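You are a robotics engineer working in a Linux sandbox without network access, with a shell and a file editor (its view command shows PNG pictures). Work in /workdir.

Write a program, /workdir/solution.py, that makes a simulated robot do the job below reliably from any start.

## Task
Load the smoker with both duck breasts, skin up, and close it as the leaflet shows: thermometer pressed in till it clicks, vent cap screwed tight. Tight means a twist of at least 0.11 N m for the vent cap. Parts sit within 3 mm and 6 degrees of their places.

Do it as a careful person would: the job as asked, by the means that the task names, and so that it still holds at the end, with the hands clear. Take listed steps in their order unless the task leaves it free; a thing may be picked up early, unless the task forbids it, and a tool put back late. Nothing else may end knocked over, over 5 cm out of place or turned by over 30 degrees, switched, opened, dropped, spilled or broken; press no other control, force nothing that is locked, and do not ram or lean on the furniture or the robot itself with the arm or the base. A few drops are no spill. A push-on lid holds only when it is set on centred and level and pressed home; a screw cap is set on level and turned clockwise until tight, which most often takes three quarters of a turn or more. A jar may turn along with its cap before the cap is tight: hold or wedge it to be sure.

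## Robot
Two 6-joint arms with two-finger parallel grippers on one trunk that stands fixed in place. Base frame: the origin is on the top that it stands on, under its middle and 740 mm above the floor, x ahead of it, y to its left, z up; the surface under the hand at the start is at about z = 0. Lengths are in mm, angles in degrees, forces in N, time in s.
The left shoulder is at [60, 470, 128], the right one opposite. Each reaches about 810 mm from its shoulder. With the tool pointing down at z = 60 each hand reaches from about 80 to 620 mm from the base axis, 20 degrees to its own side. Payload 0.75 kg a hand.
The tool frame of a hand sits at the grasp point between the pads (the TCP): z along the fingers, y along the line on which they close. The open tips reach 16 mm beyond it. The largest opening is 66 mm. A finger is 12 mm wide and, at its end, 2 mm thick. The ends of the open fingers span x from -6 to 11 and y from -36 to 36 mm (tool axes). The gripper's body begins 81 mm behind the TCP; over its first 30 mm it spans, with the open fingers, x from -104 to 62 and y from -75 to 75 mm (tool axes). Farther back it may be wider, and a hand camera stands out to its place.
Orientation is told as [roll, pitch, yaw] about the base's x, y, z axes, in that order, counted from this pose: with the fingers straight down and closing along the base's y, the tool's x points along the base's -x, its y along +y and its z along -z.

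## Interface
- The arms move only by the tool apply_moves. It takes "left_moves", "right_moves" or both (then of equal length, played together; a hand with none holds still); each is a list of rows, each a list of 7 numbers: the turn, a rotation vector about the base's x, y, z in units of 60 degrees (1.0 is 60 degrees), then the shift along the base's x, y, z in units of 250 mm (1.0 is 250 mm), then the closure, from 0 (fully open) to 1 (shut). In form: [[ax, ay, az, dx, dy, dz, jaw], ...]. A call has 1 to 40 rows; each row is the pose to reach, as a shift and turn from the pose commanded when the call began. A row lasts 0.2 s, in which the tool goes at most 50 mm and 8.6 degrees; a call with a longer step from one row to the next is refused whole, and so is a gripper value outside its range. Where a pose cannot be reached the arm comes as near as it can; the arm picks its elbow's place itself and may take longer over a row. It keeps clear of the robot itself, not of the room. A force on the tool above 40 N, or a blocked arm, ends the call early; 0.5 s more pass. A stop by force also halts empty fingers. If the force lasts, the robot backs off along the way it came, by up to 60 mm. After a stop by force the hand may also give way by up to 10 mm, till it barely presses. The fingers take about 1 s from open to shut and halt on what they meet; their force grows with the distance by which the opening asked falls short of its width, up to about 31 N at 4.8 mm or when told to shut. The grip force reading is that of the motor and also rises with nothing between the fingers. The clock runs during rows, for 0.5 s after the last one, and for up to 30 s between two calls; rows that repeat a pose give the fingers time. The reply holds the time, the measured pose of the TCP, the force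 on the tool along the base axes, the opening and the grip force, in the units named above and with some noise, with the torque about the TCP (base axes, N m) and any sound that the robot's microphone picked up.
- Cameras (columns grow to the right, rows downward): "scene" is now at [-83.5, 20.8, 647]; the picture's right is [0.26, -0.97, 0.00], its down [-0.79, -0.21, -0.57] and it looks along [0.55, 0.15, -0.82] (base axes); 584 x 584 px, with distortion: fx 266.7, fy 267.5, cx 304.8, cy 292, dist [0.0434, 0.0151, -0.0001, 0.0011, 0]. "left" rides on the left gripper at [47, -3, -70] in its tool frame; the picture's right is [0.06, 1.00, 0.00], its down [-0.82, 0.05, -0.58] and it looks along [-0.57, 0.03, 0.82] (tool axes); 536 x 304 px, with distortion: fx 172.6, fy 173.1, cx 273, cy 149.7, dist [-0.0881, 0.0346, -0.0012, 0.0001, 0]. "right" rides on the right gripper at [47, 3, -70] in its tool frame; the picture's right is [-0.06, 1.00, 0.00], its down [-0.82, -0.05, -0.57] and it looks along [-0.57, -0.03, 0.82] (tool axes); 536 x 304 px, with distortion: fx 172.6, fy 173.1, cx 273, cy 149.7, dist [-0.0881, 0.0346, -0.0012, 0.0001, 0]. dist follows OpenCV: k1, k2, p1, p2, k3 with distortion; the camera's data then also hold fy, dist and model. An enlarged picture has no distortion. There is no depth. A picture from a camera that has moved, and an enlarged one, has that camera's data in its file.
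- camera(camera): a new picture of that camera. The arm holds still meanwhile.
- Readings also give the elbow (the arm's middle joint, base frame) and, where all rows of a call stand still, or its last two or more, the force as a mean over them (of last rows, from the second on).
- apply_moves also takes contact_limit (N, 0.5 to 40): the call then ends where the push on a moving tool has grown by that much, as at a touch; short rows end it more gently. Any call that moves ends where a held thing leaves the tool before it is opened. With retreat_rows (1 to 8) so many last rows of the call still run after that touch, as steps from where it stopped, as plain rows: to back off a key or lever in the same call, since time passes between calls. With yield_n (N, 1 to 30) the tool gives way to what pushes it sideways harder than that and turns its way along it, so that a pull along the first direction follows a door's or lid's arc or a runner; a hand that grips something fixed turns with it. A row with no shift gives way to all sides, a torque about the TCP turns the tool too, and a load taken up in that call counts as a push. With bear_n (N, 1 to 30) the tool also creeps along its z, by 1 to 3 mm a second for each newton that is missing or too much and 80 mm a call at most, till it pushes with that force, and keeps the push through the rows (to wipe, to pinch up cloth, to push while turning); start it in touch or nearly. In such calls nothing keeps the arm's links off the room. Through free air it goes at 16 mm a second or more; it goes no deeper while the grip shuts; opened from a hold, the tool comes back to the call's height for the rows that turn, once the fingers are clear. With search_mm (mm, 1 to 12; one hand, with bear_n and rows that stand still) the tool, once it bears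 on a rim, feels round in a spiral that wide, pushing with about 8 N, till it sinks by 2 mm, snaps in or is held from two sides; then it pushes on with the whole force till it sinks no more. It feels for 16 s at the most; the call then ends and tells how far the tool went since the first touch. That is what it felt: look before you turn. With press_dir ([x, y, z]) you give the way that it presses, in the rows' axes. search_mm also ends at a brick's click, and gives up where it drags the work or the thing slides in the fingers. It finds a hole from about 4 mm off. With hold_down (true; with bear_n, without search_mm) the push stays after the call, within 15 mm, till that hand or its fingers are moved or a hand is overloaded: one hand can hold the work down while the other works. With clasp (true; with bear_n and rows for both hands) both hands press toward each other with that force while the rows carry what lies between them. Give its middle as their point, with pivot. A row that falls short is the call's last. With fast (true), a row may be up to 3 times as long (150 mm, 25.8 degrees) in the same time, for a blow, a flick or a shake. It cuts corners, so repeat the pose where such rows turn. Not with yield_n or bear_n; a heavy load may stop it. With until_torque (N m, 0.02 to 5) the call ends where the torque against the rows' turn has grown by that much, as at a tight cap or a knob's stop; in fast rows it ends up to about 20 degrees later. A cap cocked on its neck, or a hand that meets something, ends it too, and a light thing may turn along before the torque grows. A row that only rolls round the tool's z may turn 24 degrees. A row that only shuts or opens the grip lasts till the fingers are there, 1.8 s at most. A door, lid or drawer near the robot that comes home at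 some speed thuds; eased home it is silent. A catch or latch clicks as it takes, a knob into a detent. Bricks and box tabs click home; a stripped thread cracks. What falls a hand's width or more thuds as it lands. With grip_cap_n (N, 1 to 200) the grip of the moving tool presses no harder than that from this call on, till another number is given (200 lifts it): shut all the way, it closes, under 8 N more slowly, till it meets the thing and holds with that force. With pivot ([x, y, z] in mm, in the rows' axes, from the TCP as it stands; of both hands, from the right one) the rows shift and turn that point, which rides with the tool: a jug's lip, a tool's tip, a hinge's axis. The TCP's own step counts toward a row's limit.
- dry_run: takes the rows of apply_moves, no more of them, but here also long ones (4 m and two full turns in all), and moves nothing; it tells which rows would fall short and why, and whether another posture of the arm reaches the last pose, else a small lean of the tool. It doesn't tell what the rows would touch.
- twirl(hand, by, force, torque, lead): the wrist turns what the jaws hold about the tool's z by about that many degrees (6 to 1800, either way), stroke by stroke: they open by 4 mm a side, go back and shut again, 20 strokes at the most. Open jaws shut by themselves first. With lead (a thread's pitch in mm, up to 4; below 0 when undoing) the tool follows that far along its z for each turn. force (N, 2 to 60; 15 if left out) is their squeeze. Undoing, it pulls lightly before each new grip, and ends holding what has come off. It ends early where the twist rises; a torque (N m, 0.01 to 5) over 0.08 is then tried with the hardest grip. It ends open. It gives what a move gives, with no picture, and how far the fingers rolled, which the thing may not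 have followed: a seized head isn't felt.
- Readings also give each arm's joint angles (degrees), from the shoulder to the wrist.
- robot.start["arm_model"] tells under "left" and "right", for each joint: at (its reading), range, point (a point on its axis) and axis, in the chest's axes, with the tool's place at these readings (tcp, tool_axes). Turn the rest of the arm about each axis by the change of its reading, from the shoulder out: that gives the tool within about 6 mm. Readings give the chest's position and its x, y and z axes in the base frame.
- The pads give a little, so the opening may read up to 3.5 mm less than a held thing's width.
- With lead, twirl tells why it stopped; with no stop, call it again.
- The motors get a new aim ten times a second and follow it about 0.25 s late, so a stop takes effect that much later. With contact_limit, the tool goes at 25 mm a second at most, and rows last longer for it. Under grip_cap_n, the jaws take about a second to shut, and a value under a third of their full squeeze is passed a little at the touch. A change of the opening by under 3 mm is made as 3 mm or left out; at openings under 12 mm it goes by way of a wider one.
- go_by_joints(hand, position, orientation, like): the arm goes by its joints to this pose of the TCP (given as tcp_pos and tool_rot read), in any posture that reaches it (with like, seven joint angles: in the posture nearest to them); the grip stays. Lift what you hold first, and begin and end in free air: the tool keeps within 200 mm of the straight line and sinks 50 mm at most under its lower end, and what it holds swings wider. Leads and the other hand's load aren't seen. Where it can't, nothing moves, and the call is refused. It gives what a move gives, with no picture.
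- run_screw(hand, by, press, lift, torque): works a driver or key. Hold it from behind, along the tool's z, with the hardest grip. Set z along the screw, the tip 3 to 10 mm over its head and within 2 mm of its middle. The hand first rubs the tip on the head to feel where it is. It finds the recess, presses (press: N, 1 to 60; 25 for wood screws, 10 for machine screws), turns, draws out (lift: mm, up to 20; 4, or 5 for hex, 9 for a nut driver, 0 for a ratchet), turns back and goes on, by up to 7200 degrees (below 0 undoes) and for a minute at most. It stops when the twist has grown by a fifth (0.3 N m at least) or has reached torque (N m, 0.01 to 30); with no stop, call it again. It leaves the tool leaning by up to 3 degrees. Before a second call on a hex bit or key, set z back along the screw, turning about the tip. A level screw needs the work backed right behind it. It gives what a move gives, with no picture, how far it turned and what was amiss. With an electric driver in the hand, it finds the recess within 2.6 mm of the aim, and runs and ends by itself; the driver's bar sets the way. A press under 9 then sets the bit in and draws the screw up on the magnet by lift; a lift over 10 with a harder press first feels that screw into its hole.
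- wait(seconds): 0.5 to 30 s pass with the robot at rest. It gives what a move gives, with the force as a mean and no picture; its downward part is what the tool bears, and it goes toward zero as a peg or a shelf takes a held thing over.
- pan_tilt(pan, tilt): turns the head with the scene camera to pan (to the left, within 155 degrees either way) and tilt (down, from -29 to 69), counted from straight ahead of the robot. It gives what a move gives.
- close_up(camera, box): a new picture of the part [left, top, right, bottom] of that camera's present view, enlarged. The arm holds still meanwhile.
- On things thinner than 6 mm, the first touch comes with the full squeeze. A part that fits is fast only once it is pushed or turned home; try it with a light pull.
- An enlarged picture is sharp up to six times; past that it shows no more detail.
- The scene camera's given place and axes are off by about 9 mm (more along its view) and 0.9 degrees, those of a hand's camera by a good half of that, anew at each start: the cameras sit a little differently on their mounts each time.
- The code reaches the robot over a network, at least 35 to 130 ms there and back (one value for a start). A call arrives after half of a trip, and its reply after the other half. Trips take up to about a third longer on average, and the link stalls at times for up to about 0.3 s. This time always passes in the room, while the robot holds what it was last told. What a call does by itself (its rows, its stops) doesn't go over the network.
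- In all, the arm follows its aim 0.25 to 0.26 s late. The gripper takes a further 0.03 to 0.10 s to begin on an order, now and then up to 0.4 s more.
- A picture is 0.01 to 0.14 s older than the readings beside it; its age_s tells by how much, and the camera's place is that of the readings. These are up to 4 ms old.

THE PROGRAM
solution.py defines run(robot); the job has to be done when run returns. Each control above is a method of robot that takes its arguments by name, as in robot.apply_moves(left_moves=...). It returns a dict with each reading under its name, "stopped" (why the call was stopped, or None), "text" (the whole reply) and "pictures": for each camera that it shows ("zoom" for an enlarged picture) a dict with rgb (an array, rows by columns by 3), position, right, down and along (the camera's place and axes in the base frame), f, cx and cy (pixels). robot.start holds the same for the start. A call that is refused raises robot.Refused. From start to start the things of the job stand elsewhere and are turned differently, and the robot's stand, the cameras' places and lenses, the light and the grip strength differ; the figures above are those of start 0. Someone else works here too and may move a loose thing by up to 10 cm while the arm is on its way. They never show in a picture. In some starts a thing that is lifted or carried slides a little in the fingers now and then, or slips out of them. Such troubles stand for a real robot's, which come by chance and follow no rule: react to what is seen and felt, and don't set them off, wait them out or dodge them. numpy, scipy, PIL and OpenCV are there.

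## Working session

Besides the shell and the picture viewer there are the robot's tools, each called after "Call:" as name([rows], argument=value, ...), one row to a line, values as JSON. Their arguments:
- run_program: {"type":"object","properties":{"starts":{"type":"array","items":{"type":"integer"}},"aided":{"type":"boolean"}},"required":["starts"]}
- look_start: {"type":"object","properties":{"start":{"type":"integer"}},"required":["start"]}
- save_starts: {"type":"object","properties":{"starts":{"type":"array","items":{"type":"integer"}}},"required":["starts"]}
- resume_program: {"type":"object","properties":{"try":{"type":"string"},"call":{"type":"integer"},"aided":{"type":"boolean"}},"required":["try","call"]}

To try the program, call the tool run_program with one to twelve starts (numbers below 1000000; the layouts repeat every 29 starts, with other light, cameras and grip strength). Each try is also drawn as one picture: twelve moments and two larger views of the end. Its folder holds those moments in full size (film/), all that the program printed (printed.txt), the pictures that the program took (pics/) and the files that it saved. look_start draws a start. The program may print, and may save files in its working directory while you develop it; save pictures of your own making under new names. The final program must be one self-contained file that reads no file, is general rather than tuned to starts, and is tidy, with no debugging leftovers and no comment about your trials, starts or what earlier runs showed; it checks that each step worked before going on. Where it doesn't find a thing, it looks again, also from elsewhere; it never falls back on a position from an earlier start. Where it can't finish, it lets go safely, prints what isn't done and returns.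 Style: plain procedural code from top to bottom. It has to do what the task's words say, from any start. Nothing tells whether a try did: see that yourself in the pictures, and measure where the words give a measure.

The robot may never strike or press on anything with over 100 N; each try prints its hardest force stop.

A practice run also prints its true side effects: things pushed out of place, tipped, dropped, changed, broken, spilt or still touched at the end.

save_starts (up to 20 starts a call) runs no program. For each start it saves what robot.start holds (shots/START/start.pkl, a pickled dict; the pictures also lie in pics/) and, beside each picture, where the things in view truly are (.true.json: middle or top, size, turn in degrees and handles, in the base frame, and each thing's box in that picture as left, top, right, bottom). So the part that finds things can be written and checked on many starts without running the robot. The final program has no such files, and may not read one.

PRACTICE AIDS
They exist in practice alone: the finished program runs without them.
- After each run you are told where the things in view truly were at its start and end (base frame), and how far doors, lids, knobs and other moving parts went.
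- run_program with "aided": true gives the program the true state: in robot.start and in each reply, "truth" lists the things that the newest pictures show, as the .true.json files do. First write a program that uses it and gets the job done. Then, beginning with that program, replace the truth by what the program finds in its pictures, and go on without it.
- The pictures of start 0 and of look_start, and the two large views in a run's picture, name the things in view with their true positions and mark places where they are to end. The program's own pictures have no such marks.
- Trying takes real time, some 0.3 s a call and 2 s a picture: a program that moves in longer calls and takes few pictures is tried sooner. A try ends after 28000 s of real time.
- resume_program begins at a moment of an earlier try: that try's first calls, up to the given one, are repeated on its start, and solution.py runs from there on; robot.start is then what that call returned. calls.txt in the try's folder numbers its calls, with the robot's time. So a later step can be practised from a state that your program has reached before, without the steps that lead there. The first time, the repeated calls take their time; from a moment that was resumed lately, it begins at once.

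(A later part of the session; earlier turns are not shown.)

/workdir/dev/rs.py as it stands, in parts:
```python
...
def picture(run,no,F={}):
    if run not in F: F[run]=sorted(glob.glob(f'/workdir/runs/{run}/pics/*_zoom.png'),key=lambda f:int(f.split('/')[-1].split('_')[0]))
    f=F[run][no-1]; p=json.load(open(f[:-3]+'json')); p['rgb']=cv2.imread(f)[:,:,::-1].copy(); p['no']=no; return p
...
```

```bash
cd /workdir/dev; cat harness.py rs.py lg2.py raw.py; cat ../runs/031_start425/calls.txt | sed -n 290,345p | cut -c1-170; ls ../runs/031_start425/pics | grep png | sed -n 150,330p | tr '\n' ' '
```

```text
from off import *
LOG=open('log.txt','w'); N=[0]; VIEWS=[]
os.makedirs('ov',exist_ok=True)
def pr(*a): print(f"[{state['reply'].get('t',0):.0f}]",*a,file=LOG,flush=True)
def f1(v): return ' '.join(f'{x:.1f}' for x in np.ravel(v))
def wrap(name,after):
    g=getattr(P,name)
    def w(*a,**k):
        r=g(*a,**k); after(r,*a,**k); return r
    setattr(P,name,w); globals()[name]=w
_fit=P.fit; LAST={}
def fitw(views,T,root,*a,**k):
    r=_fit(views,T,root,*a,**k); LAST.update(T0=T,T=T@twist(root@r[0]),sup=r[2],m=norm(r[0]),d=root@r[0]); return r
P.fit=fitw
_snap=P.snap
def snapw(cam,box=None):
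    p=_snap(cam,box); N[0]+=1; p['no']=N[0]; return p
P.snap=snapw
def m_after(r,p,cam,name,*a,**k):
    q=LAST['sup'].mean() if len(LAST['sup']) else 0; sc=screens_for(name,cam+' camera')
    if 'no' not in p: return
    pr(f"  see#{p['no']} {cam[0]} {name} {'ok' if r else 'FAIL' if r is False else 'none'} q{q:.2f} n{len(LAST['sup'])} m{LAST['m']:.1f} d {f1(LAST['d'])}")
    p['ov']=overlay(p,kind_of(name),LAST['T'],sc,im=p.get('ov'),col=(0,0,255) if 'ov' not in p else (0,255,0))
    im=p['ov'].copy(); cv2.putText(im,f"#{p['no']} {name} {q:.2f} t{state['reply'].get('t',0):.0f}",(4,16),0,.5,(0,255,255),1); cv2.imwrite(f"ov/{p['no']:03d}.jpg",im)
    VIEWS.append(dict(no=p['no'],name=name,cam=cam,T=LAST['T'],T0=LAST['T0'],q=q,ok=bool(r),sc=sc,f=p['f'],cx=p['cx'],cy=p['cy'],mask=np.packbits(p['mask']<1e4),held=holder(name),W=where(name)))
wrap('measure',m_after)
DRV=[]
def r_after(r,reply):
    if 'drive' in state: DRV.append({h:(state['drive'][h].get('command',state['q'][h]).copy(),state['q'][h].copy(),reply[h+'_wrist_force'],reply[h+'_moment'],reply['t']) for h in HANDS})
    if reply.get('stopped'): pr('  STOP',reply['stopped'])
    t=reply.get('text','')
    for l in t.split('\n'):
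        if any(w in l.lower() for w in('heard','short','felt')): pr('  TEXT',l[:200])
wrap('note_reply',r_after)
_sj=P.set_jaw
def set_jaw(h,w,**k):
    T=where(h); r=_sj(h,w,**k); pr(f"  jaw {h[0]} {w:.0f} -> {r} F{state['reply'][h+'_gripper_force']} moved {f1((where(h)-T)[:3,3])}"); return r
P.set_jaw=set_jaw
wrap('offset',lambda r,n,T: pr('  off',n,f1(r),'xy',f1((inv(where('pan'))@where(n))[:2,3]),'F',(state['reply'][holder(n)+'_wrist_force'][2],round(state['errors'][SLOT[holder(n)][16]],2)) if holder(n) else ''))
for n in('take','put','calibrate_fingers','calibrate_arm','close_in','set_down','hand_over','seated','inspect','locate','take_stock','locate_pan','press_thermometer','tighten_cap','screw_stroke','recover','install','in_place','lay_aside','nudge'):
    wrap(n,lambda r,*a,n=n,**k: pr(n.upper(),*[x for x in a if isinstance(x,str)],r,f'cpu {time.process_time():.0f}'))
P.FINISH.update(thermometer=P.press_thermometer,cap=P.tighten_cap)
wrap('travel',lambda r,h,T: r or pr('TRAVEL',h,False))
wrap('plan',lambda r,n,*a,**k: pr('PLAN',n,*((r[0],r[2],f'lean {tilt_of(r[1]@DOWN):.0f}',f1(r[3][:3,3]),f'{yaw_of(r[3]):.0f}','span %.0f'%norm(wrist_of(r[0],where(n)@r[1]))) if r else ['none'])))
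def d_after(r,n,pics,cam,*a):
    pr('  detect',n,cam,f"#{pics[0].get('no')} {r[0]:.2f}",*([f1(r[1][:3,3]),f'yaw {yaw_of(r[1]):.0f} tilt {tilt_of(r[1]):.0f}'] if r[1] is not None else []))
wrap('detect',d_after)
TRACE=[0]
def s_after(r,h,*a,**k):
    if TRACE[0]:
        R=state['reply']; pr('    R',f1(where(h)[:3,3]),'F',R[h+'_wrist_force'],'Mz %.3f'%P.twist_felt(h),'q5 %.0f'%state['q'][h][5],'w',R[h+'_width'],R[h+'_gripper_force'])
wrap('send',s_after)
def traced(n):
    g=getattr(P,n)
    def w(*a):
        TRACE[0]=1; r=g(*a); TRACE[0]=0; return r
    setattr(P,n,w); return w
traced('screw_stroke'); P.FINISH['thermometer']=traced('press_thermometer')
def dump(): pickle.dump(VIEWS,open('views.pkl','wb')); pickle.dump(DRV,open('drv.pkl','wb'))
def report(robot,only=None,far=125):
    r=robot.close_up(camera='scene',box=[0,0,584,584]); N[0]+=1
    if not r.get('truth'): return
    tr=truths(r['truth']); json.dump(r['truth'],open(f'truth_{N[0]}.json','w'))
    if 'pan' not in tr: return
    pan=truepose(tr['pan'])
    for n,t in tr.items():
        d=inv(pan)@truepose(t); d=d if abs(yaw_of(inv(pan)@where('pan')))<90 else turn(z=180)@d
        if n!='pan' and norm(d[:2,3])<far and (only is None or kind_of(only)==kind_of(n)): pr('TRUE',n,f1(d[:3,3]),f"yaw {yaw_of(d):.0f} tilt {t['tilt']}",*(['centre',f1(t['centre'])] if far>200 else []),'| believed',*([f1((inv(where('pan'))@where(only or n))[:3,3]),f'tilt {tilt_of(where(only or n)):.0f}'] if (only or n) in state['poses'] else []))
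wrap('hunt',lambda r,n,pics,cam,*a,**k: pr('  hunt',n,cam,f"#{pics[0].get('no')} {r[0]:.2f}",*([f1(r[1][:3,3]),f'yaw {yaw_of(r[1]):.0f} tilt {tilt_of(r[1]):.0f}'] if r[1] is not None else [])))
wrap('mend_contents',lambda r,*a: r and pr('MEND',r,False))

def keep_state(tag,**more): pickle.dump(more|{k:v for k,v in state.items() if k not in('robot','lens','before','reply')}|{'reply':{k:v for k,v in state['reply'].items() if k!='pictures'}},open(f"state_{tag}.pkl",'wb'))
wrap('plan',lambda r,n,*a,**k: r or keep_state(f"{n}_{state['reply'].get('t',0):.0f}"))

_hunt=P.hunt
def huntw(n,pics,cam,points,radius,covered=None,former=None):
    keep_state(f"hunt_{n}_{cam}_{pics[0].get('no')}",args=(n,[p.get('no') for p in pics],cam,points,radius,former and [p.get('no') for p in former]))
    return _hunt(n,pics,cam,points,radius,covered,former)
P.hunt=huntw
# restore a pickled state of a run
from off import *
def restore(run,tag):
    f=sorted(glob.glob(f'/workdir/runs/{run}/state_{tag}*.pkl'))[0]; S=pickle.load(open(f,'rb')); fake(run); args=S.pop('args',None); state.update(S); return args
def picture(run,no,F={}):
    if run not in F: F[run]=sorted(glob.glob(f'/workdir/runs/{run}/pics/*_zoom.png'),key=lambda f:int(f.split('/')[-1].split('_')[0]))
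    f=F[run][no-1]; p=json.load(open(f[:-3]+'json')); p['rgb']=cv2.imread(f)[:,:,::-1].copy(); p['no']=no; return p
def why(name,inverted=False,top=12):
    src=where(name); wide,narrow=(gripper_cloud(w) for w in grip_of(name,np.eye(4)@DOWN)[2:]); out=[]
    for h in HANDS:
        for g,e in grasps(kind_of(name),inverted):
            T=src@g; s=max(strain(h,p) for p in (T,shift(z=hover_height(name,src))@T,T@shift(z=-45)))
            if s==np.inf or tilt_of(T@DOWN)>75: continue
            c=clearance(h,wide,[T@shift(z=-z) for z in (0,20,45)]+[shift(z=30)@T],[name],[(BULK[kind_of(name)],src)])
            out.append((c.min(),h,tilt_of(T@DOWN),tilt_of(g@DOWN),s,c,T[:3,3]))
    for o in sorted(out,key=lambda o:-o[0])[:top]: print(o[1],'tool tilt %.0f lean %.0f strain %.1f'%o[2:5],o[5],o[6])
def why2(name,inverted=False,top=8):
    src=where(name); wide=gripper_cloud(grip_of(name,DOWN)[2]); out=[]
    for h in HANDS:
        for g,e in grasps(kind_of(name),inverted,True):
            T=src@g; s=max(strain(h,p) for p in (T,shift(z=hover_height(name,src))@T,T@shift(z=-45)))
            if s==np.inf: continue
            poses=[T@shift(z=-z) for z in (0,20,45)]+[shift(z=30)@T]; ex=[(BULK[kind_of(name)],src),pan_wall(T)]
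            out.append((clearance(h,wide,poses,[name],ex).min(),h,T,g,poses,ex))
    for c,h,T,g,poses,ex in sorted(out,key=lambda o:-o[0])[:top]:
        per=np.array([clearance(h,p[None],poses,[name],ex) for p in wide]); i,j=np.unravel_index(per.argmin(),per.shape)
        print(h,'c %.1f tool tilt %.0f'%(c,tilt_of(T@DOWN)),g[:3,3],'worst',wide[i],j,'pan frame',carry(inv(where('pan'))@poses[j],wide[i,:3]))
# python lg2.py RUN START [t0 t1]: medium log of recoveries
import sys,re
t0,t1=(float(x) for x in (sys.argv[3:5] or (0,1e9)))
for l in open(f'/workdir/runs/{sys.argv[1]}_start{sys.argv[2]}/log.txt'):
    m=re.match(r'\[(\d+)\] +(.*)',l)
    if not m or not t0<=int(m.group(1))<=t1: continue
    w=m.group(2); k=w.split()[0] if w else ''
    if k in('off','jaw','R','LOCATE_PAN','TAKE_STOCK','RECOVER','TRAVEL','INSPECT') or k.startswith('see#'): continue
    if k in('CLOSE_IN','LOCATE','IN_PLACE','CALIBRATE_ARM','CALIBRATE_FINGERS') and 'True' in w or k=='detect' and int(m.group(1))<45: continue
    w=re.sub(r' cpu \d+','',w); w=re.sub(r'(\d)\.\d\b',r'\1',w) if k not in('detect','hunt') else re.sub(r'(\d)\.\d(?= )',r'\1',w)
    w=w.replace('stopped in row','').replace('the commanded pose is now the measured one','').replace('thermometer','th').replace(' believed',' bel').replace('tilt ','t').replace('yaw ','y').replace('centre','c')
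    print(m.group(1),w[:105])
# python raw.py scale cols RUN_START:no ... raw pictures
from rs import *
sc=float(sys.argv[1]); cols=int(sys.argv[2]); ims=[]
for a in sys.argv[3:]:
    r,n=a.split(':'); r=r.replace('_','_start'); p=picture(r,int(n)); im=(255*(p['rgb'][:,:,::-1]/255.)**.8).astype(np.uint8); k=sc*536/im.shape[1]*(.567 if im.shape[0]>400 else 1)
    im=cv2.resize(im,None,fx=k,fy=k,interpolation=cv2.INTER_AREA); cv2.putText(im,a,(3,12),0,.4,(0,255,255),1); ims.append(im)
rows=[]; 
for i in range(0,len(ims),cols):
    H=max(x.shape[0] for x in ims[i:i+cols]); rows.append(np.hstack([np.pad(x,((0,H-x.shape[0]),(0,0),(0,0))) for x in ims[i:i+cols]]))
W=max(r.shape[1] for r in rows); cv2.imwrite('/workdir/view/a.png',np.vstack([np.pad(r,((0,0),(0,W-r.shape[1]),(0,0))) for r in rows]))
290 255.5 s apply_moves
291 256.7 s apply_moves
292 256.7 s close_up
293 260.8 s apply_moves
294 261.6 s go_by_joints
295 261.7 s close_up
296 261.9 s close_up
297 262.2 s close_up
298 262.4 s close_up
299 262.7 s close_up
300 262.8 s close_up
301 262.8 s close_up
302 262.9 s close_up
303 263.0 s close_up
304 263.0 s close_up
305 263.1 s close_up
306 263.2 s close_up
307 263.2 s close_up
308 267.7 s apply_moves
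309 268.7 s apply_moves
310 268.7 s close_up
311 270.4 s apply_moves
312 270.4 s close_up
313 271.7 s apply_moves
314 271.7 s close_up
315 273.7 s apply_moves
316 275.3 s apply_moves
317 275.4 s close_up
318 280.7 s apply_moves
319 282.1 s apply_moves
320 283.7 s apply_moves
321 290.3 s apply_moves
322 291.0 s apply_moves
323 291.9 s go_by_joints
324 291.9 s close_up
325 292.0 s close_up
326 292.1 s close_up
327 292.1 s close_up
328 292.2 s close_up
329 292.2 s close_up
330 292.3 s close_up
331 292.4 s close_up
332 292.4 s close_up
333 292.6 s close_up
334 292.8 s close_up
335 292.9 s close_up
336 315.3 s close_up
337 318.9 s apply_moves
338 320.1 s apply_moves
339 320.2 s close_up
340 320.3 s close_up
341 321.0 s close_up
342 325.1 s apply_moves
343 325.9 s go_by_joints
344 328.6 s apply_moves
345 329.6 s apply_moves
298_zoom.png 300_zoom.png 301_zoom.png 304_zoom.png 305_zoom.png 308_zoom.png 309_zoom.png 314_zoom.png 315_zoom.png 317_zoom.png 318_zoom.png 322_zoom.png 326_zoom.png 327_zoom.png 328_zoom.png 329_zoom.png 330_zoom.png 331_zoom.png 332_zoom.png 333_zoom.png 334_zoom.png 335_zoom.png 336_zoom.png 337_zoom.png 338_zoom.png 341_zoom.png 343_zoom.png 345_zoom.png 349_zoom.png 357_zoom.png 358_zoom.png 359_zoom.png 360_zoom.png 361_zoom.png 362_zoom.png 363_zoom.png 364_zoom.png 365_zoom.png 366_zoom.png 367_zoom.png 368_zoom.png 369_zoom.png 373_zoom.png 374_zoom.png 375_zoom.png 380_zoom.png 381_zoom.png 387_zoom.png 388_zoom.png 393_zoom.png 394_zoom.png 395_zoom.png 399_zoom.png 404_zoom.png 405_zoom.png 406_zoom.png 407_zoom.png 408_zoom.png 409_zoom.png 410_zoom.png 411_zoom.png 412_zoom.png 413_zoom.png 414_zoom.png 415_zoom.png 416_zoom.png 420_zoom.png 421_zoom.png 422_zoom.png 427_zoom.png 428_zoom.png 434_zoom.png 435_zoom.png 440_zoom.png 441_zoom.png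 444_zoom.png 445_zoom.png 451_zoom.png 452_zoom.png 457_zoom.png 458_zoom.png 464_zoom.png 465_zoom.png 468_zoom.png 469_zoom.png 470_zoom.png 471_zoom.png 472_zoom.png 473_zoom.png 474_zoom.png 475_zoom.png 476_zoom.png 477_zoom.png 478_zoom.png 479_zoom.png 480_zoom.png 484_zoom.png 486_zoom.png 489_zoom.png 490_zoom.png 491_zoom.png 492_zoom.png 493_zoom.png 494_zoom.png 495_zoom.png 496_zoom.png 497_zoom.png 498_zoom.png 499_zoom.png 500_zoom.png 501_zoom.png 505_zoom.png 506_zoom.png 507_zoom.png 512_zoom.png 513_zoom.png 518_zoom.png 519_zoom.png 525_zoom.png 526_zoom.png 527_zoom.png 531_zoom.png 537_zoom.png 538_zoom.png 539_zoom.png 540_zoom.png 541_zoom.png 542_zoom.png 543_zoom.png 544_zoom.png 545_zoom.png 546_zoom.png 547_zoom.png 548_zoom.png 549_zoom.png 553_zoom.png 554_zoom.png 555_zoom.png 560_zoom.png 561_zoom.png 566_zoom.png 567_zoom.png 573_zoom.png 574_zoom.png 575_zoom.png 578_zoom.png 583_zoom.png 584_zoom.png 585_zoom.png 586_zoom.png 587_zoom.png 588_zoom.png 589_zoom.png 590_zoom.png 591_zoom.png 592_zoom.png 593_zoom.png 594_zoom.png 595_zoom.png 599_zoom.png 602_zoom.png 603_zoom.png 604_zoom.png 605_zoom.png 606_zoom.png 607_zoom.png 608_zoom.png 609_zoom.png 610_zoom.png 611_zoom.png 612_zoom.png 613_zoom.png 614_zoom.png 618_zoom.png 621_zoom.png 622_zoom.png 623_zoom.png 624_zoom.png 625_zoom.png 626_zoom.png 627_zoom.png 
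```

```bash
cd /workdir/dev; python - <<'E'
from rs import *
F=sorted(glob.glob('/workdir/runs/031_start425/pics/*_zoom.png'),key=lambda f:int(f.split('/')[-1].split('_')[0]))
for k in range(155,195):
    p=picture('031_start425',k); print(k,F[k-1].split('/')[-1],p['rgb'].shape,round(p['f']),round(p['cx']),round(p['cy']),np.round(p['position']))
E
```

```text
155 315_zoom.png (584, 584, 3) 1264 286 175 [-79.   5. 649.]
156 317_zoom.png (306, 536, 3) 166 271 150 [263. -22. 159.]
157 318_zoom.png (584, 584, 3) 1264 286 175 [-79.   5. 649.]
158 322_zoom.png (306, 536, 3) 169 269 153 [264. -23. 198.]
159 326_zoom.png (584, 584, 3) 1264 286 175 [-79.   5. 649.]
160 327_zoom.png (584, 584, 3) 1264 286 175 [-79.   5. 649.]
161 328_zoom.png (584, 584, 3) 1264 286 175 [-79.   5. 649.]
162 329_zoom.png (584, 584, 3) 1264 286 175 [-79.   5. 649.]
163 330_zoom.png (584, 584, 3) 798 921 188 [-79.   5. 649.]
164 331_zoom.png (584, 584, 3) 790 542 188 [-79.   5. 649.]
165 332_zoom.png (584, 584, 3) 791 125 188 [-79.   5. 649.]
166 333_zoom.png (584, 584, 3) 796 -279 188 [-79.   5. 649.]
167 334_zoom.png (584, 584, 3) 808 932 55 [-79.   5. 649.]
168 335_zoom.png (584, 584, 3) 796 544 56 [-79.   5. 649.]
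169 336_zoom.png (584, 584, 3) 792 125 57 [-79.   5. 649.]
170 337_zoom.png (584, 584, 3) 805 -284 55 [-79.   5. 649.]
171 338_zoom.png (584, 584, 3) 1500 -193 -78 [-79.   5. 649.]
172 341_zoom.png (306, 536, 3) 277 278 254 [ 162. -185.  167.]
173 343_zoom.png (306, 536, 3) 226 276 207 [ 173. -200.  134.]
174 345_zoom.png (306, 536, 3) 184 278 166 [ 181. -213.  106.]
175 349_zoom.png (306, 536, 3) 178 279 161 [ 182. -215.  135.]
176 357_zoom.png (584, 584, 3) 798 921 188 [-79.   5. 649.]
177 358_zoom.png (584, 584, 3) 790 542 188 [-79.   5. 649.]
178 359_zoom.png (584, 584, 3) 791 125 188 [-79.   5. 649.]
179 360_zoom.png (584, 584, 3) 796 -279 188 [-79.   5. 649.]
180 361_zoom.png (584, 584, 3) 808 932 55 [-79.   5. 649.]
181 362_zoom.png (584, 584, 3) 796 544 56 [-79.   5. 649.]
182 363_zoom.png (584, 584, 3) 792 125 57 [-79.   5. 649.]
183 364_zoom.png (584, 584, 3) 805 -284 55 [-79.   5. 649.]
184 365_zoom.png (584, 584, 3) 1264 286 175 [-79.   5. 649.]
185 366_zoom.png (584, 584, 3) 1493 -345 361 [-79.   5. 649.]
186 367_zoom.png (584, 584, 3) 1493 -109 67 [-79.   5. 649.]
187 368_zoom.png (584, 584, 3) 1511 -694 42 [-79.   5. 649.]
188 369_zoom.png (584, 584, 3) 1472 118 120 [-79.   5. 649.]
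189 373_zoom.png (306, 536, 3) 898 252 199 [ 235. -114.  285.]
190 374_zoom.png (306, 536, 3) 166 271 150 [ 235. -114.  285.]
191 375_zoom.png (306, 536, 3) 520 364 -187 [ 235. -114.  285.]
192 380_zoom.png (306, 536, 3) 166 271 150 [291. 308. 253.]
193 381_zoom.png (306, 536, 3) 587 167 -11 [291. 308. 253.]
194 387_zoom.png (306, 536, 3) 166 271 150 [ 287. -264.  256.]
```

```bash
cd /workdir; echo "('031_start425',{'cup':(308,20),'puck':(308,20),'tray':(308,20),'rack':(308,20),'duck1':(308,-29)},'duck2',(272,-80,62),list(range(163,171)))" > dev/exp15.txt; printf "import sys; sys.path.insert(0,'/workdir/dev')\nfrom exp15 import run\n" > solution.py; cd dev; python raw.py 1 3 031_425:184 031_425:188 031_425:189 031_425:190 031_425:191 031_425:175
```

```text
(no output)
```

View /workdir/view/a.png

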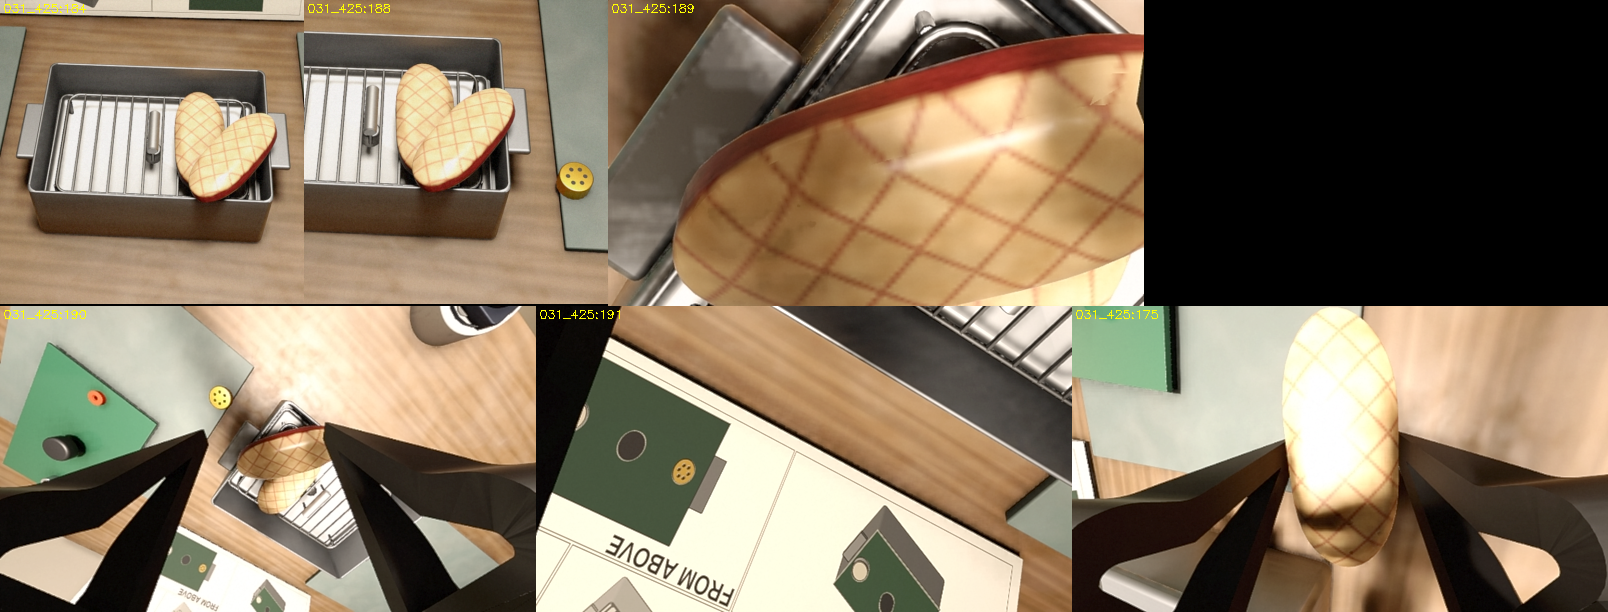

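Call:
resume_program(try="031_start425", call=323, aided=true)

```text
start 425: the program ran to its end; ended at 1003 s after 361 calls; force stops 1, the hardest at 40 N; side effects: none; picture: runs/032_start425/film.png
truly, at the start (base frame, mm): smoker pan middle [308.0, 20.0, 47.0], turned -90.0 degrees; steel cup middle [219.0, 259.0, 17.0], turned 131.0 degrees; oak chip puck middle [332.0, 210.0, 19.0], turned -97.0 degrees; drip tray middle [285.0, 428.0, 20.0], turned -90.0 degrees; wire rack middle [451.0, 413.0, 37.0], turned -89.0 degrees; duck breast middle [209.0, -202.0, 20.0], turned 7.0 degrees; duck breast middle [280.0, -355.0, 22.0], turned -93.0 degrees; smoker lid middle [490.0, -325.0, 29.0], turned 175.0 degrees; dial thermometer middle [263.0, -430.0, 35.0], turned -90.0 degrees; vent cap middle [282.0, -173.0, 18.0], turned 92.0 degrees; duck board middle [373.0, -310.0, 22.0], turned -90.0 degrees; smoker leaflet middle [646.0, 36.0, 133.0], turned -89.0 degrees; rack board middle [364.0, 367.0, 5.0], turned -89.0 degrees
truly, at the end (base frame, mm): smoker pan middle [308.0, 20.0, 47.0], turned -90.0 degrees; drip tray middle [309.0, 21.0, 41.0], turned -90.0 degrees; wire rack middle [309.0, 20.0, 62.0], turned -90.0 degrees; duck breast middle [272.0, -61.0, 105.0], turned 52.0 degrees; duck breast middle [308.0, -29.0, 75.0], turned -89.0 degrees; smoker lid middle [490.0, -325.0, 29.0], turned 175.0 degrees; dial thermometer middle [263.0, -430.0, 35.0], turned -90.0 degrees; vent cap middle [282.0, -173.0, 18.0], turned 92.0 degrees; blue tea towel middle [324.0, -589.0, 27.0], its own corners [[218.0, -520.0, 1.0], [353.0, -593.0, 1.0], [464.0, -575.0, 4.0], [229.0, -560.0, 38.0]], 15% lying open; rack board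 middle [364.0, 367.0, 5.0], turned -89.0 degrees; duck board middle [373.0, -310.0, 22.0], turned -90.0 degrees
```

```bash
cd /workdir/dev; cp prog.py ../solution.py; grep -v "  off\|jaw" ../runs/032_start425/log.txt | sed -n 1,140p | cut -c1-150 | tail -110
```

```text
[330]   detect duck2 scene #35 0.33 418.1 -619.2 11.4 yaw 4 tilt 4
[330]   hunt duck2 scene #35 0.61 283.2 -62.4 28.9 yaw 65 tilt 41
[330]   detect duck2 scene #35 0.48 283.3 -57.8 62.1 yaw 54 tilt 3
[330]   see#47 s duck2 ok q0.78 n40 m0.6 d -0.2 -2.2 0.9 -2.2 -1.5 -2.7
[330] TAKE_STOCK duck2 True cpu 32
[330] RECOVER duck2 True cpu 32
[330] TRUE duck1 81.0 -36.0 92.0 yaw 142 tilt 21 centre 272.0 -61.0 105.0 | believed 90.3 -17.1 29.0 tilt 39
[330] TRUE duck2 49.0 0.0 62.0 yaw 1 tilt 0 centre 308.0 -29.0 75.0 | believed 90.3 -17.1 29.0 tilt 39
[354]   see#49 r duck2 ok q0.65 n39 m1.8 d -8.4 7.2 13.4 2.0 0.5 -0.2
[354] INSPECT duck2 True cpu 32
[354] LOCATE duck2 True cpu 32
[354] PLAN duck2 none
[369]   see#58 s pan ok q0.71 n229 m0.3 d 0.0 0.1 0.0 -0.0 -0.0 -0.0
[369] LOCATE_PAN True cpu 42
[369]   see#59 s lid ok q0.68 n225 m0.1 d 0.0 -0.0 0.1 -0.0 -0.0 -0.0
[369]   see#60 s cap ok q0.88 n63 m0.1 d 0.1 -0.0 -0.1 -0.0 -0.0 -0.0
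[369]   see#61 s thermometer ok q0.62 n106 m0.0 d -0.0 0.0 0.0 -0.0 -0.0 -0.0
[369]   detect duck2 scene #50 0.32 418.2 -618.6 11.2 yaw 5 tilt 4
[369]   hunt duck2 scene #50 0.55 285.9 -63.9 27.9 yaw 64 tilt 42
[369]   detect duck2 scene #50 0.41 287.8 98.0 62.0 yaw 84 tilt 3
[369]   see#62 s duck2 ok q0.78 n40 m0.6 d 1.0 -1.2 0.9 -1.5 -2.9 -2.0
[369] TAKE_STOCK duck2 True cpu 66
[369] RECOVER duck2 True cpu 66
[369] TRUE duck1 81.0 -36.0 92.0 yaw 142 tilt 21 centre 272.0 -61.0 105.0 | believed 90.8 -16.0 27.5 tilt 39
[369] TRUE duck2 49.0 0.0 62.0 yaw 1 tilt 0 centre 308.0 -29.0 75.0 | believed 90.8 -16.0 27.5 tilt 39
[398]   see#64 r duck2 FAIL q0.47 n35 m2.6 d -13.9 8.9 -0.3 -1.1 0.8 -0.1
[398]   see#64 r duck2 ok q0.56 n35 m2.5 d -16.0 20.6 3.5 1.4 -2.6 -1.9
[398] INSPECT duck2 True cpu 66
[398] LOCATE duck2 True cpu 66
[398] PLAN duck2 none
[429]   see#73 s pan ok q0.71 n229 m0.3 d 0.0 0.0 0.0 -0.0 -0.0 -0.0
[429] LOCATE_PAN True cpu 93
[429]   see#74 s lid ok q0.68 n225 m0.0 d 0.0 -0.0 0.0 -0.0 -0.0 -0.0
[429]   see#75 s cap ok q0.88 n63 m0.0 d 0.0 -0.0 -0.1 -0.0 -0.0 -0.0
[429]   see#76 s thermometer ok q0.62 n106 m0.0 d -0.0 0.0 0.0 0.0 -0.0 -0.0
[429]   detect duck2 scene #65 0.30 417.5 -617.5 10.4 yaw 4 tilt 2
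[429]   hunt duck2 scene #65 0.51 285.0 -63.8 29.1 yaw 65 tilt 42
[429]   detect duck2 scene #65 0.41 287.5 98.0 61.9 yaw 84 tilt 4
[429]   see#77 s duck2 ok q0.77 n40 m0.7 d 1.2 -1.9 0.7 -1.7 -2.9 -2.6
[429] TAKE_STOCK duck2 True cpu 115
[429] RECOVER duck2 True cpu 115
[429] TRUE duck1 81.0 -36.0 92.0 yaw 142 tilt 21 centre 272.0 -61.0 105.0 | believed 90.8 -16.2 28.2 tilt 39
[429] TRUE duck2 49.0 0.0 62.0 yaw 1 tilt 0 centre 308.0 -29.0 75.0 | believed 90.8 -16.2 28.2 tilt 39
[456]   see#79 r duck2 ok q0.62 n38 m0.7 d -3.3 4.1 1.8 0.5 0.8 -0.1
[456] INSPECT duck2 True cpu 115
[456] LOCATE duck2 True cpu 115
[456] PLAN duck2 none
[456] NUDGE duck2 None cpu 135
[481]   see#88 s pan ok q0.71 n229 m0.3 d 0.0 0.0 0.0 -0.0 -0.0 -0.0
[481] LOCATE_PAN True cpu 135
[481]   see#89 s lid ok q0.68 n225 m0.1 d 0.0 -0.0 0.0 -0.0 -0.0 -0.0
[481]   see#90 s cap ok q0.88 n63 m0.0 d 0.0 -0.0 -0.1 -0.0 0.0 -0.0
[481]   see#91 s thermometer ok q0.62 n106 m0.0 d -0.0 0.0 -0.0 0.0 -0.0 -0.0
[481]   detect duck2 scene #80 0.30 417.4 -616.9 10.2 yaw 4 tilt 2
[481]   hunt duck2 scene #80 0.48 284.9 -63.8 28.9 yaw 65 tilt 42
[481]   detect duck2 scene #80 0.40 287.8 98.1 61.9 yaw 84 tilt 3
[481]   see#92 s duck2 ok q0.81 n39 m0.5 d 0.9 -0.6 0.5 -0.9 -2.3 -1.2
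[481] TAKE_STOCK duck2 True cpu 154
[481] RECOVER duck2 True cpu 154
[481] TRUE duck1 81.0 -36.0 92.0 yaw 142 tilt 21 centre 272.0 -61.0 105.0 | believed 90.4 -16.9 31.6 tilt 37
[481] TRUE duck2 49.0 0.0 62.0 yaw 1 tilt 0 centre 308.0 -29.0 75.0 | believed 90.4 -16.9 31.6 tilt 37
[505]   see#94 r duck2 ok q0.63 n37 m0.6 d -1.9 1.8 0.3 0.3 1.1 -0.1
[505] INSPECT duck2 True cpu 155
[505] LOCATE duck2 True cpu 155
[505] PLAN duck2 none
[505] NUDGE duck2 None cpu 172
[527]   see#103 s pan ok q0.71 n229 m0.2 d 0.0 0.0 0.0 -0.0 -0.0 -0.0
[527] LOCATE_PAN True cpu 172
[527]   see#104 s lid ok q0.68 n225 m0.1 d 0.0 -0.0 0.0 0.0 0.0 -0.0
[527]   see#105 s cap ok q0.89 n63 m0.1 d 0.1 -0.0 -0.1 -0.0 -0.0 -0.0
[527]   see#106 s thermometer ok q0.62 n106 m0.1 d -0.0 0.0 -0.0 0.0 0.0 -0.0
[527]   detect duck2 scene #95 0.32 417.5 -616.9 10.2 yaw 4 tilt 2
[527]   hunt duck2 scene #95 0.43 285.3 -63.4 28.2 yaw 65 tilt 42
[527]   detect duck2 scene #95 0.41 287.2 98.4 61.8 yaw 84 tilt 4
[527]   see#107 s duck2 ok q0.79 n41 m0.4 d 0.6 -0.3 0.5 -0.8 -1.8 -1.1
[527] TAKE_STOCK duck2 True cpu 192
[527] RECOVER duck2 True cpu 192
[527] TRUE duck1 81.0 -36.0 92.0 yaw 142 tilt 21 centre 272.0 -61.0 105.0 | believed 90.3 -17.0 33.3 tilt 36
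[527] TRUE duck2 49.0 0.0 62.0 yaw 1 tilt 0 centre 308.0 -29.0 75.0 | believed 90.3 -17.0 33.3 tilt 36
[552]   see#109 r duck2 ok q0.64 n37 m0.6 d -2.2 1.7 0.6 0.3 0.9 -0.2
[552] INSPECT duck2 True cpu 192
[552] LOCATE duck2 True cpu 192
[552] PLAN duck2 none
[552] NUDGE duck2 None cpu 212
[577]   see#118 s pan ok q0.71 n229 m0.3 d 0.0 0.0 0.0 -0.0 -0.0 -0.0
[577] LOCATE_PAN True cpu 213
[577]   see#119 s lid ok q0.68 n225 m0.1 d 0.0 -0.0 0.0 0.0 -0.0 -0.0
[577]   see#120 s cap ok q0.88 n63 m0.0 d 0.0 -0.0 -0.0 -0.0 -0.0 -0.0
[577]   see#121 s thermometer ok q0.62 n106 m0.1 d -0.0 0.1 0.1 0.0 0.0 -0.0
[577]   detect duck2 scene #110 0.33 418.1 -618.4 11.0 yaw 5 tilt 5
[577]   hunt duck2 scene #110 0.39 284.8 -63.3 29.1 yaw 65 tilt 42
[577]   detect duck2 scene #110 0.40 286.7 98.7 61.7 yaw 84 tilt 4
[577]   hunt duck2 scene #110 0.58 633.5 -700.5 73.3 yaw 66 tilt 38
[577]   see#122 s duck2 ok q0.57 n77 m0.3 d 3.1 -0.2 -0.4 0.2 0.5 -0.2
[577] TAKE_STOCK duck2 True cpu 408
[577] RECOVER duck2 True cpu 408
[577] TRUE duck1 81.0 -36.0 92.0 yaw 142 tilt 21 centre 272.0 -61.0 105.0 | believed 727.3 328.3 71.7 tilt 38
[577] TRUE duck2 49.0 0.0 62.0 yaw 1 tilt 0 centre 308.0 -29.0 75.0 | believed 727.3 328.3 71.7 tilt 38
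[612]   see#124 r duck2 FAIL q0.09 n71 m0.7 d 0.9 1.3 -4.5 0.5 0.1 0.2
[612]   see#124 r duck2 ok q0.52 n72 m1.8 d 1.1 1.3 -1.8 5.7 -1.6 -1.5
[612] INSPECT duck2 True cpu 408
[612] LOCATE duck2 True cpu 408
[612] PLAN duck2 none
[623]   see#125 r duck2 FAIL q0.05 n37 m0.3 d -1.1 -0.5 -0.2 0.0 -0.0 0.2
[623]   see#125 r duck2 FAIL q0.06 n40 m0.7 d 1.3 3.9 -1.6 -0.7 0.7 0.0
[623] NUDGE duck2 None cpu 414
[629]   see#134 s pan ok q0.70 n234 m0.2 d 0.0 0.0 0.0 -0.0 -0.0 -0.0
[629] LOCATE_PAN True cpu 414
[629]   see#135 s lid ok q0.68 n225 m0.0 d 0.0 -0.0 0.0 0.0 -0.0 -0.0
[629]   see#136 s cap ok q0.88 n63 m0.0 d 0.0 -0.0 -0.1 -0.0 -0.0 -0.0
```

```bash
cd /workdir/dev; cat src/20_shapes.py; grep -n "def clearance" -A32 src/50_move.py; grep -n "def obstacles" -A25 src/*.py; cat off.py
```

```text
# ---------------------------------------------------------------- shapes
# A part's frame lies in the middle of its foot. A solid is (round, x, y, a, b, bottom, top, wall).
# An edge sample is a point, its direction and a radius: with a radius it is a rod's outline.

def block(a, b, bottom, top, wall=0.0, x=0.0, y=0.0):
    return False, x, y, a, b, bottom, top, wall


def drum(r, bottom, top, wall=0.0, x=0.0, b=None):
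    return True, x, 0.0, r, b or r, bottom, top, wall


def line(a, b, count, radius=0.0):
    a, b = np.array(a, float), np.array(b, float)
    t = (np.arange(count)[:, None] + 0.5) / count
    return np.c_[a + t * (b - a), np.tile(unit(b - a), (count, 1)), np.full(count, radius)]


def rod(a, b, count, radius):
    return np.vstack([line(a, b, count, radius), line(b, a, count, radius)])


def oval(a, z, count=36, x=0.0, b=None, power=2.0, radius=0.0):
    b = b or a
    t = np.linspace(0, 2 * np.pi, 721)
    curve = np.c_[np.cos(t), np.sin(t)]
    curve = curve / (abs(curve) ** power).sum(1, keepdims=True) ** (1 / power) * [a, b]
    length = np.r_[0, np.cumsum(norm(np.diff(curve, axis=0), axis=1))]
    i = np.searchsorted(length, (np.arange(count) + 0.5) / count * length[-1])
    return np.c_[curve[i] + [x, 0], np.full(count, z), unit(curve[i + 1] - curve[i - 1]), np.zeros(count), np.full(count, radius)]


def frame(a, b, z, radius=0.0, corner=10.0):
    sides = [line((s * (corner - a), -s * b, z), (s * (a - corner), -s * b, z), 18, radius) for s in (1, -1)]
    ends = [line((s * a, s * (corner - b), z), (s * a, s * (b - corner), z), 14, radius) for s in (1, -1)]
    return np.vstack(sides + ends)


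def bead(a, b, top, radius):
    return np.vstack([frame(a - radius, b - radius, top - radius, s * radius) for s in (1, -1)])


def bends(a, b, z, corner, radius):
    arcs = np.vstack([oval(corner, z, 12, radius=s * radius) for s in (1, -1)])
    arcs[:, :2] += np.sign(arcs[:, :2]) * [a - corner, b - corner]
    return arcs


def upright(r, bottom, top, count=4, x=0.0, y=0.0):
    return rod((x, y, bottom), (x, y, top), count, r)


VENT, GROMMET = -88.3, 98.5
ROUND = ('cup', 'puck', 'cap', 'thermometer')
SOLIDS = {
    'pan': [block(119.8, 82.3, 0, 92.8, 2.4), block(118, 80, 0, 4), drum(33, 4, 9, 4.2),
            *[block(8.4, 79, 4, 30.2, x=s * 108.8) for s in (1, -1)],
            *[block(10.8, 33.7, 74.4, 79.5, x=s * 130.8) for s in (1, -1)]],
    'cup': [drum(28, 0, 15.5, 3.2), drum(26, 0, 5)],
    'puck': [drum(23.4, 0, 19)],
    'tray': [block(112.8, 75.1, 0, 11.5, 2.2), block(112, 74, 0, 3), drum(8.8, 3, 20)],
    'rack': [block(5, 22, 46, 56)],
    'duck': [drum(27, 4, 13.5, b=60.3), drum(22, 0, 19, b=53), drum(14, 19, 26, b=40)],
    'lid': [block(120, 82.5, 7, 10.7), block(116, 78.5, 0, 7), drum(18.3, 21.5, 36), drum(9, 10, 22), drum(10.5, 10, 25, 3.7, VENT),
            drum(10, 10, 16, 7, GROMMET)],
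    'cap': [drum(15.8, 0, 16.7)],
    'thermometer': [drum(22, 39, 49.7), drum(9, 33, 39), drum(2.4, 2, 33)],
    'holder': [drum(13, 0, 34)],
}
EDGES = {
    'pan': [bead(120, 82.5, 94, 1.3), bends(118.7, 81.2, 92.7, 6.8, 1.3), frame(120, 82.5, 0), frame(100.4, 79.6, 4),
            oval(28.8, 4), oval(28.8, 8), oval(33, 4), oval(33, 10.5),
            *[line((s * x, -60, 30.2), (s * x, 60, 30.2), 14) for s in (1, -1) for x in (100.2, 116.7)],
            *[rod((s * 140.3, -30, 76.9), (s * 140.3, 30, 76.9), 8, 2.3) for s in (1, -1)],
            *[rod((s * 124, y, 76.9), (s * 139, y, 76.9), 6, 2.3) for s in (1, -1) for y in (32.4, -32.4)]],
    'cup': [oval(28, 15.7), oval(24.5, 14.9), oval(24.5, 5), oval(28, 0), upright(28, 1, 15)],
    'puck': [oval(23.4, 19), oval(23.4, 0), upright(23.4, 1, 18)],
    'tray': [bead(113, 75.3, 12.8, 1.3), frame(109.7, 72, 3.5), frame(112.6, 74.9, 0),
             oval(7.8, 20, 20, radius=1), oval(8.8, 3, 20), upright(8.8, 4, 19)],
    'rack': [bead(101.4, 65.6, 25.3, 2), rod((0, -20, 51.3), (0, 20, 51.3), 12, 5.7),
             *[rod((x, -55, 23.3), (x, 55, 23.3), 4, 1.3) for x in (np.arange(10) - 4.5) * 18.2],
             *[upright(2, 2, 19, 3, x, y) for x in (-99, 99) for y in (-55, 55)]],
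    'duck': [oval(27.3, 13.5, 72, b=60.6, power=2.4), oval(27.3, 5.3, 40, b=60.6, power=2.4)],
    'lid': [frame(120, 82.5, 10.7), frame(120, 82.5, 7), oval(16.5, 35.3, 28, radius=2), oval(18.5, 21.8, 28), upright(18.5, 23, 34),
            oval(10.6, 25, 16, VENT), oval(6.7, 25.3, 16, VENT), oval(10.6, 10.7, 16, VENT),
            oval(10.1, 17, 16, GROMMET), oval(2.7, 16, 10, GROMMET), oval(10, 10.7, 16, GROMMET)],
    'cap': [oval(15.8, 16.7), oval(15.8, 0), upright(15.8, 1, 15)],
    'thermometer': [oval(22, 49.7), oval(22, 39), oval(19.8, 50), upright(22, 40, 49, 3), oval(9, 33, 16), upright(2.45, 6, 31, 10)],
    'holder': [oval(13, 34, 24), oval(13, 0, 24), upright(13, 2, 32, 8)],
}
EDGES = {kind: np.vstack(pieces) for kind, pieces in EDGES.items()}


def kind_of(name):
    return name.rstrip('12')


def middle_of(kind):
    return np.array([0, 0, (EDGES[kind][:, 2].min() + EDGES[kind][:, 2].max()) / 2])


def size_of(kind):
    return norm(EDGES[kind][:, :3] - middle_of(kind), axis=1).max()


def finger_edges(width):
    pairs = (((7, 0, 16.3), (-1.3, 0, 16), 6), ((7.3, 1.6, 16.3), (12.9, 13.4, -10.9), 14), ((-2.4, 0, 15.9), (-17.2, 4.1, -24.9), 14))
    return np.vstack([line(*[(x, s * (width / 2 + y), z) for x, y, z in (a, b)], count) for s in (1, -1) for a, b, count in pairs])


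FINGER = np.array([(8.1, 0, 16.3), (-2.4, 0, 16), (7.3, 1.6, 16.3), (-2.4, 1.6, 16), (12.9, 13.4, -11), (-11, 13.4, -11),
                   (20, 22, -50), (-26, 22, -50), (20, 6, -50), (-26, 6.6, -50), (18, 24, -64), (18, 6, -64)])
CARRIAGE = np.array([(30, 12, -45), (30, 60, -45), (0, 25, -55), (0, 60, -55)])


def fingers(width, shape=FINGER):
    return [(shape + [0, width / 2, 0]) * [1, s, 1] for s in (1, -1)]


GRIPPER = [block(30, 75, -112, -81), block(26, 23, -140, -81, x=-80), block(10, 10, -92, -66, x=53), block(36, 32, -200, -112)]
BALL = unit(np.array([p for p in itertools.product((-1.0, 0.0, 1.0), repeat=3) if any(p)]))


def corners(solid):
    _, x, y, a, b, bottom, top, _ = solid
    return np.array(list(itertools.product((x - a, x + a), (y - b, y + b), (bottom, top))))


def grown(solids, by):
    return [(is_round, x, y, a + by, b + by, bottom - by, top + by, wall and wall + 2 * by)
            for is_round, x, y, a, b, bottom, top, wall in solids]


def distance(solids, points):
    """How far points are from the solids; below zero inside them."""
    least = np.full(len(points), np.inf)
    for is_round, x, y, a, b, bottom, top, wall in solids:
        flat = abs(points[:, :2] - [x, y])
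        side = (norm(flat / [a, b], axis=1) - 1) * min(a, b) if is_round else (flat - [a, b]).max(1)
        side = np.maximum(side, -side - wall) if wall else side
        least = np.minimum(least, np.maximum(side, np.maximum(bottom - points[:, 2], points[:, 2] - top)))
    return least


def passage(is_round, a, b, start, ray):
    """Where rays enter and leave an upright prism of endless height, as fractions of their length."""
    o, d = start[:2] / [a, b], ray[:, :2] / [a, b]
    if is_round:
        square = (d * d).sum(1) + 1e-12
        middle = -(d @ o) / square
        half = np.sqrt(np.maximum(middle ** 2 - (o @ o - 1) / square, 0))
        return middle - half, middle + half
    near, far = (-np.sign(d + 1e-12) - o) / (d + 1e-12), (np.sign(d + 1e-12) - o) / (d + 1e-12)
    return near.max(1), far.min(1)


def hidden(solids, eye, points):
    """Which points the solids hide from the eye."""
    ray = points - eye
    depth = np.zeros(len(points))
    for is_round, x, y, a, b, bottom, top, wall in solids:
        start = eye - [x, y, 0]
        levels = (np.array([[bottom + 0.3], [top - 0.3]]) - eye[2]) / (ray[:, 2] + 1e-9)
        low, high = np.maximum(levels.min(0), 0), np.minimum(levels.max(0), 1)
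        for sign, inset in ((1, 0.3), (-1, wall - 0.3))[:2 if wall else 1]:
            enter, leave = passage(is_round, a - inset, b - inset, start, ray)
            depth += sign * np.maximum(np.minimum(leave, high) - np.maximum(enter, low), 0)
    return depth * norm(ray, axis=1) > 0.6


def outline(edges, eye):
    """The points and directions of edge samples as seen from the eye."""
    points, along, radius = edges[:, :3], edges[:, 3:6], edges[:, 6:]
    back = eye - points
    back = back - along * (back * along).sum(1, keepdims=True)
    lean = np.clip(abs(radius) / norm(back, axis=1, keepdims=True), 0, 1)
    return points + radius * np.sqrt(1 - lean ** 2) * unit(np.cross(along, back)) + abs(radius) * lean * unit(back), along


# offline helpers
import os; os.environ['OMP_NUM_THREADS']=os.environ['OPENBLAS_NUM_THREADS']='1'
import sys,pickle,time,types,glob,json
import numpy as np, cv2
import prog as P
from prog import *
from mont import mont,lab,load,load2,pic
np.set_printoptions(precision=1,suppress=True,linewidth=200)
NAMES={'smoker pan':'pan','steel cup':'cup','oak chip puck':'puck','drip tray':'tray','wire rack':'rack','duck breast':'duck','smoker lid':'lid','dial thermometer':'thermometer','vent cap':'cap'}
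def truepose(t,az=None):
    R=turn(z=t['yaw'])
    if t['tilt']>170: R=R@turn(x=180)
    return shift(*t['centre'])@R@shift(z=-t['size'][2]/2)
def truths(tr):
    out={}
    for t in tr:
        n=NAMES.get(t['name'])
        if n=='duck': n='duck2' if 'duck1' in out else 'duck1'
        if n: out[n]=t
    return out
def overlay(p,kind,T,screens=(),im=None,col=(0,0,255),sc=1,g=.7,edges=None):
    if im is None: im=cv2.resize((255*(p['rgb'][:,:,::-1]/255.)**g).astype(np.uint8),None,fx=sc,fy=sc,interpolation=cv2.INTER_CUBIC)
    _,px,_=samples(p,P.EDGES[kind] if edges is None else edges,P.SOLIDS.get(kind,()),screens,T)
    for u in px: cv2.circle(im,tuple(np.round(((u+.5)*sc-.5)*8).astype(int)),8,col,-1,cv2.LINE_AA,3)
    return im
def fake(run):
    s=int(run.split('start')[1]); 
    st=pickle.load(open(f'/workdir/shots/{s%29}/start.pkl','rb'))
    for c in('scene','left','right'):
        j=json.load(open(f'/workdir/runs/{run}/pics/000_{c}.json')); st['pictures'][c].update({k:j[k] for k in('f','cx','cy') if k in j})
    begin(types.SimpleNamespace(start=st)); return st
def enter(p):
    state['reply']=p['r']
    for h in HANDS: note_joints(h,joints(h,read_pose(p['r'],h)))
    if p['cam']=='scene': state['head']=camera_pose(p)
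    else: note_joints(p['cam'],joints(p['cam'],camera_pose(p)@inv(state['mount'][p['cam']])))
def plot(panels,out='a',W=1200,H=170,grid=0.5):
    ims=[]
    for series in panels:
        im=np.full((H,W,3),255,np.uint8); al=np.concatenate([np.ravel(s) for s in series]); lo,hi=np.nanmin(al),np.nanmax(al); lo-=.05*(hi-lo)+1e-6; hi+=.05*(hi-lo)
        Y=lambda v:int(H-(v-lo)/(hi-lo)*H)
        for g in np.arange(np.ceil(lo/grid)*grid,hi,grid): cv2.line(im,(0,Y(g)),(W,Y(g)),(220,220,220)); cv2.putText(im,f'{g:.1f}',(0,Y(g)),0,.35,(0,0,0))
        for s,c in zip(series,[(0,0,0),(0,0,255),(255,0,0),(0,160,0),(200,0,200),(0,150,200)]):
            pts=np.array([(30+(W-40)*i//max(len(s)-1,1),Y(v)) for i,v in enumerate(s)]); cv2.polylines(im,[pts],False,c,1,cv2.LINE_AA)
            for q in pts: cv2.circle(im,tuple(q),2,c,-1)
        im[-1]=0; ims.append(im)
    cv2.imwrite(f'/workdir/view/{out}.png',np.vstack(ims))
```

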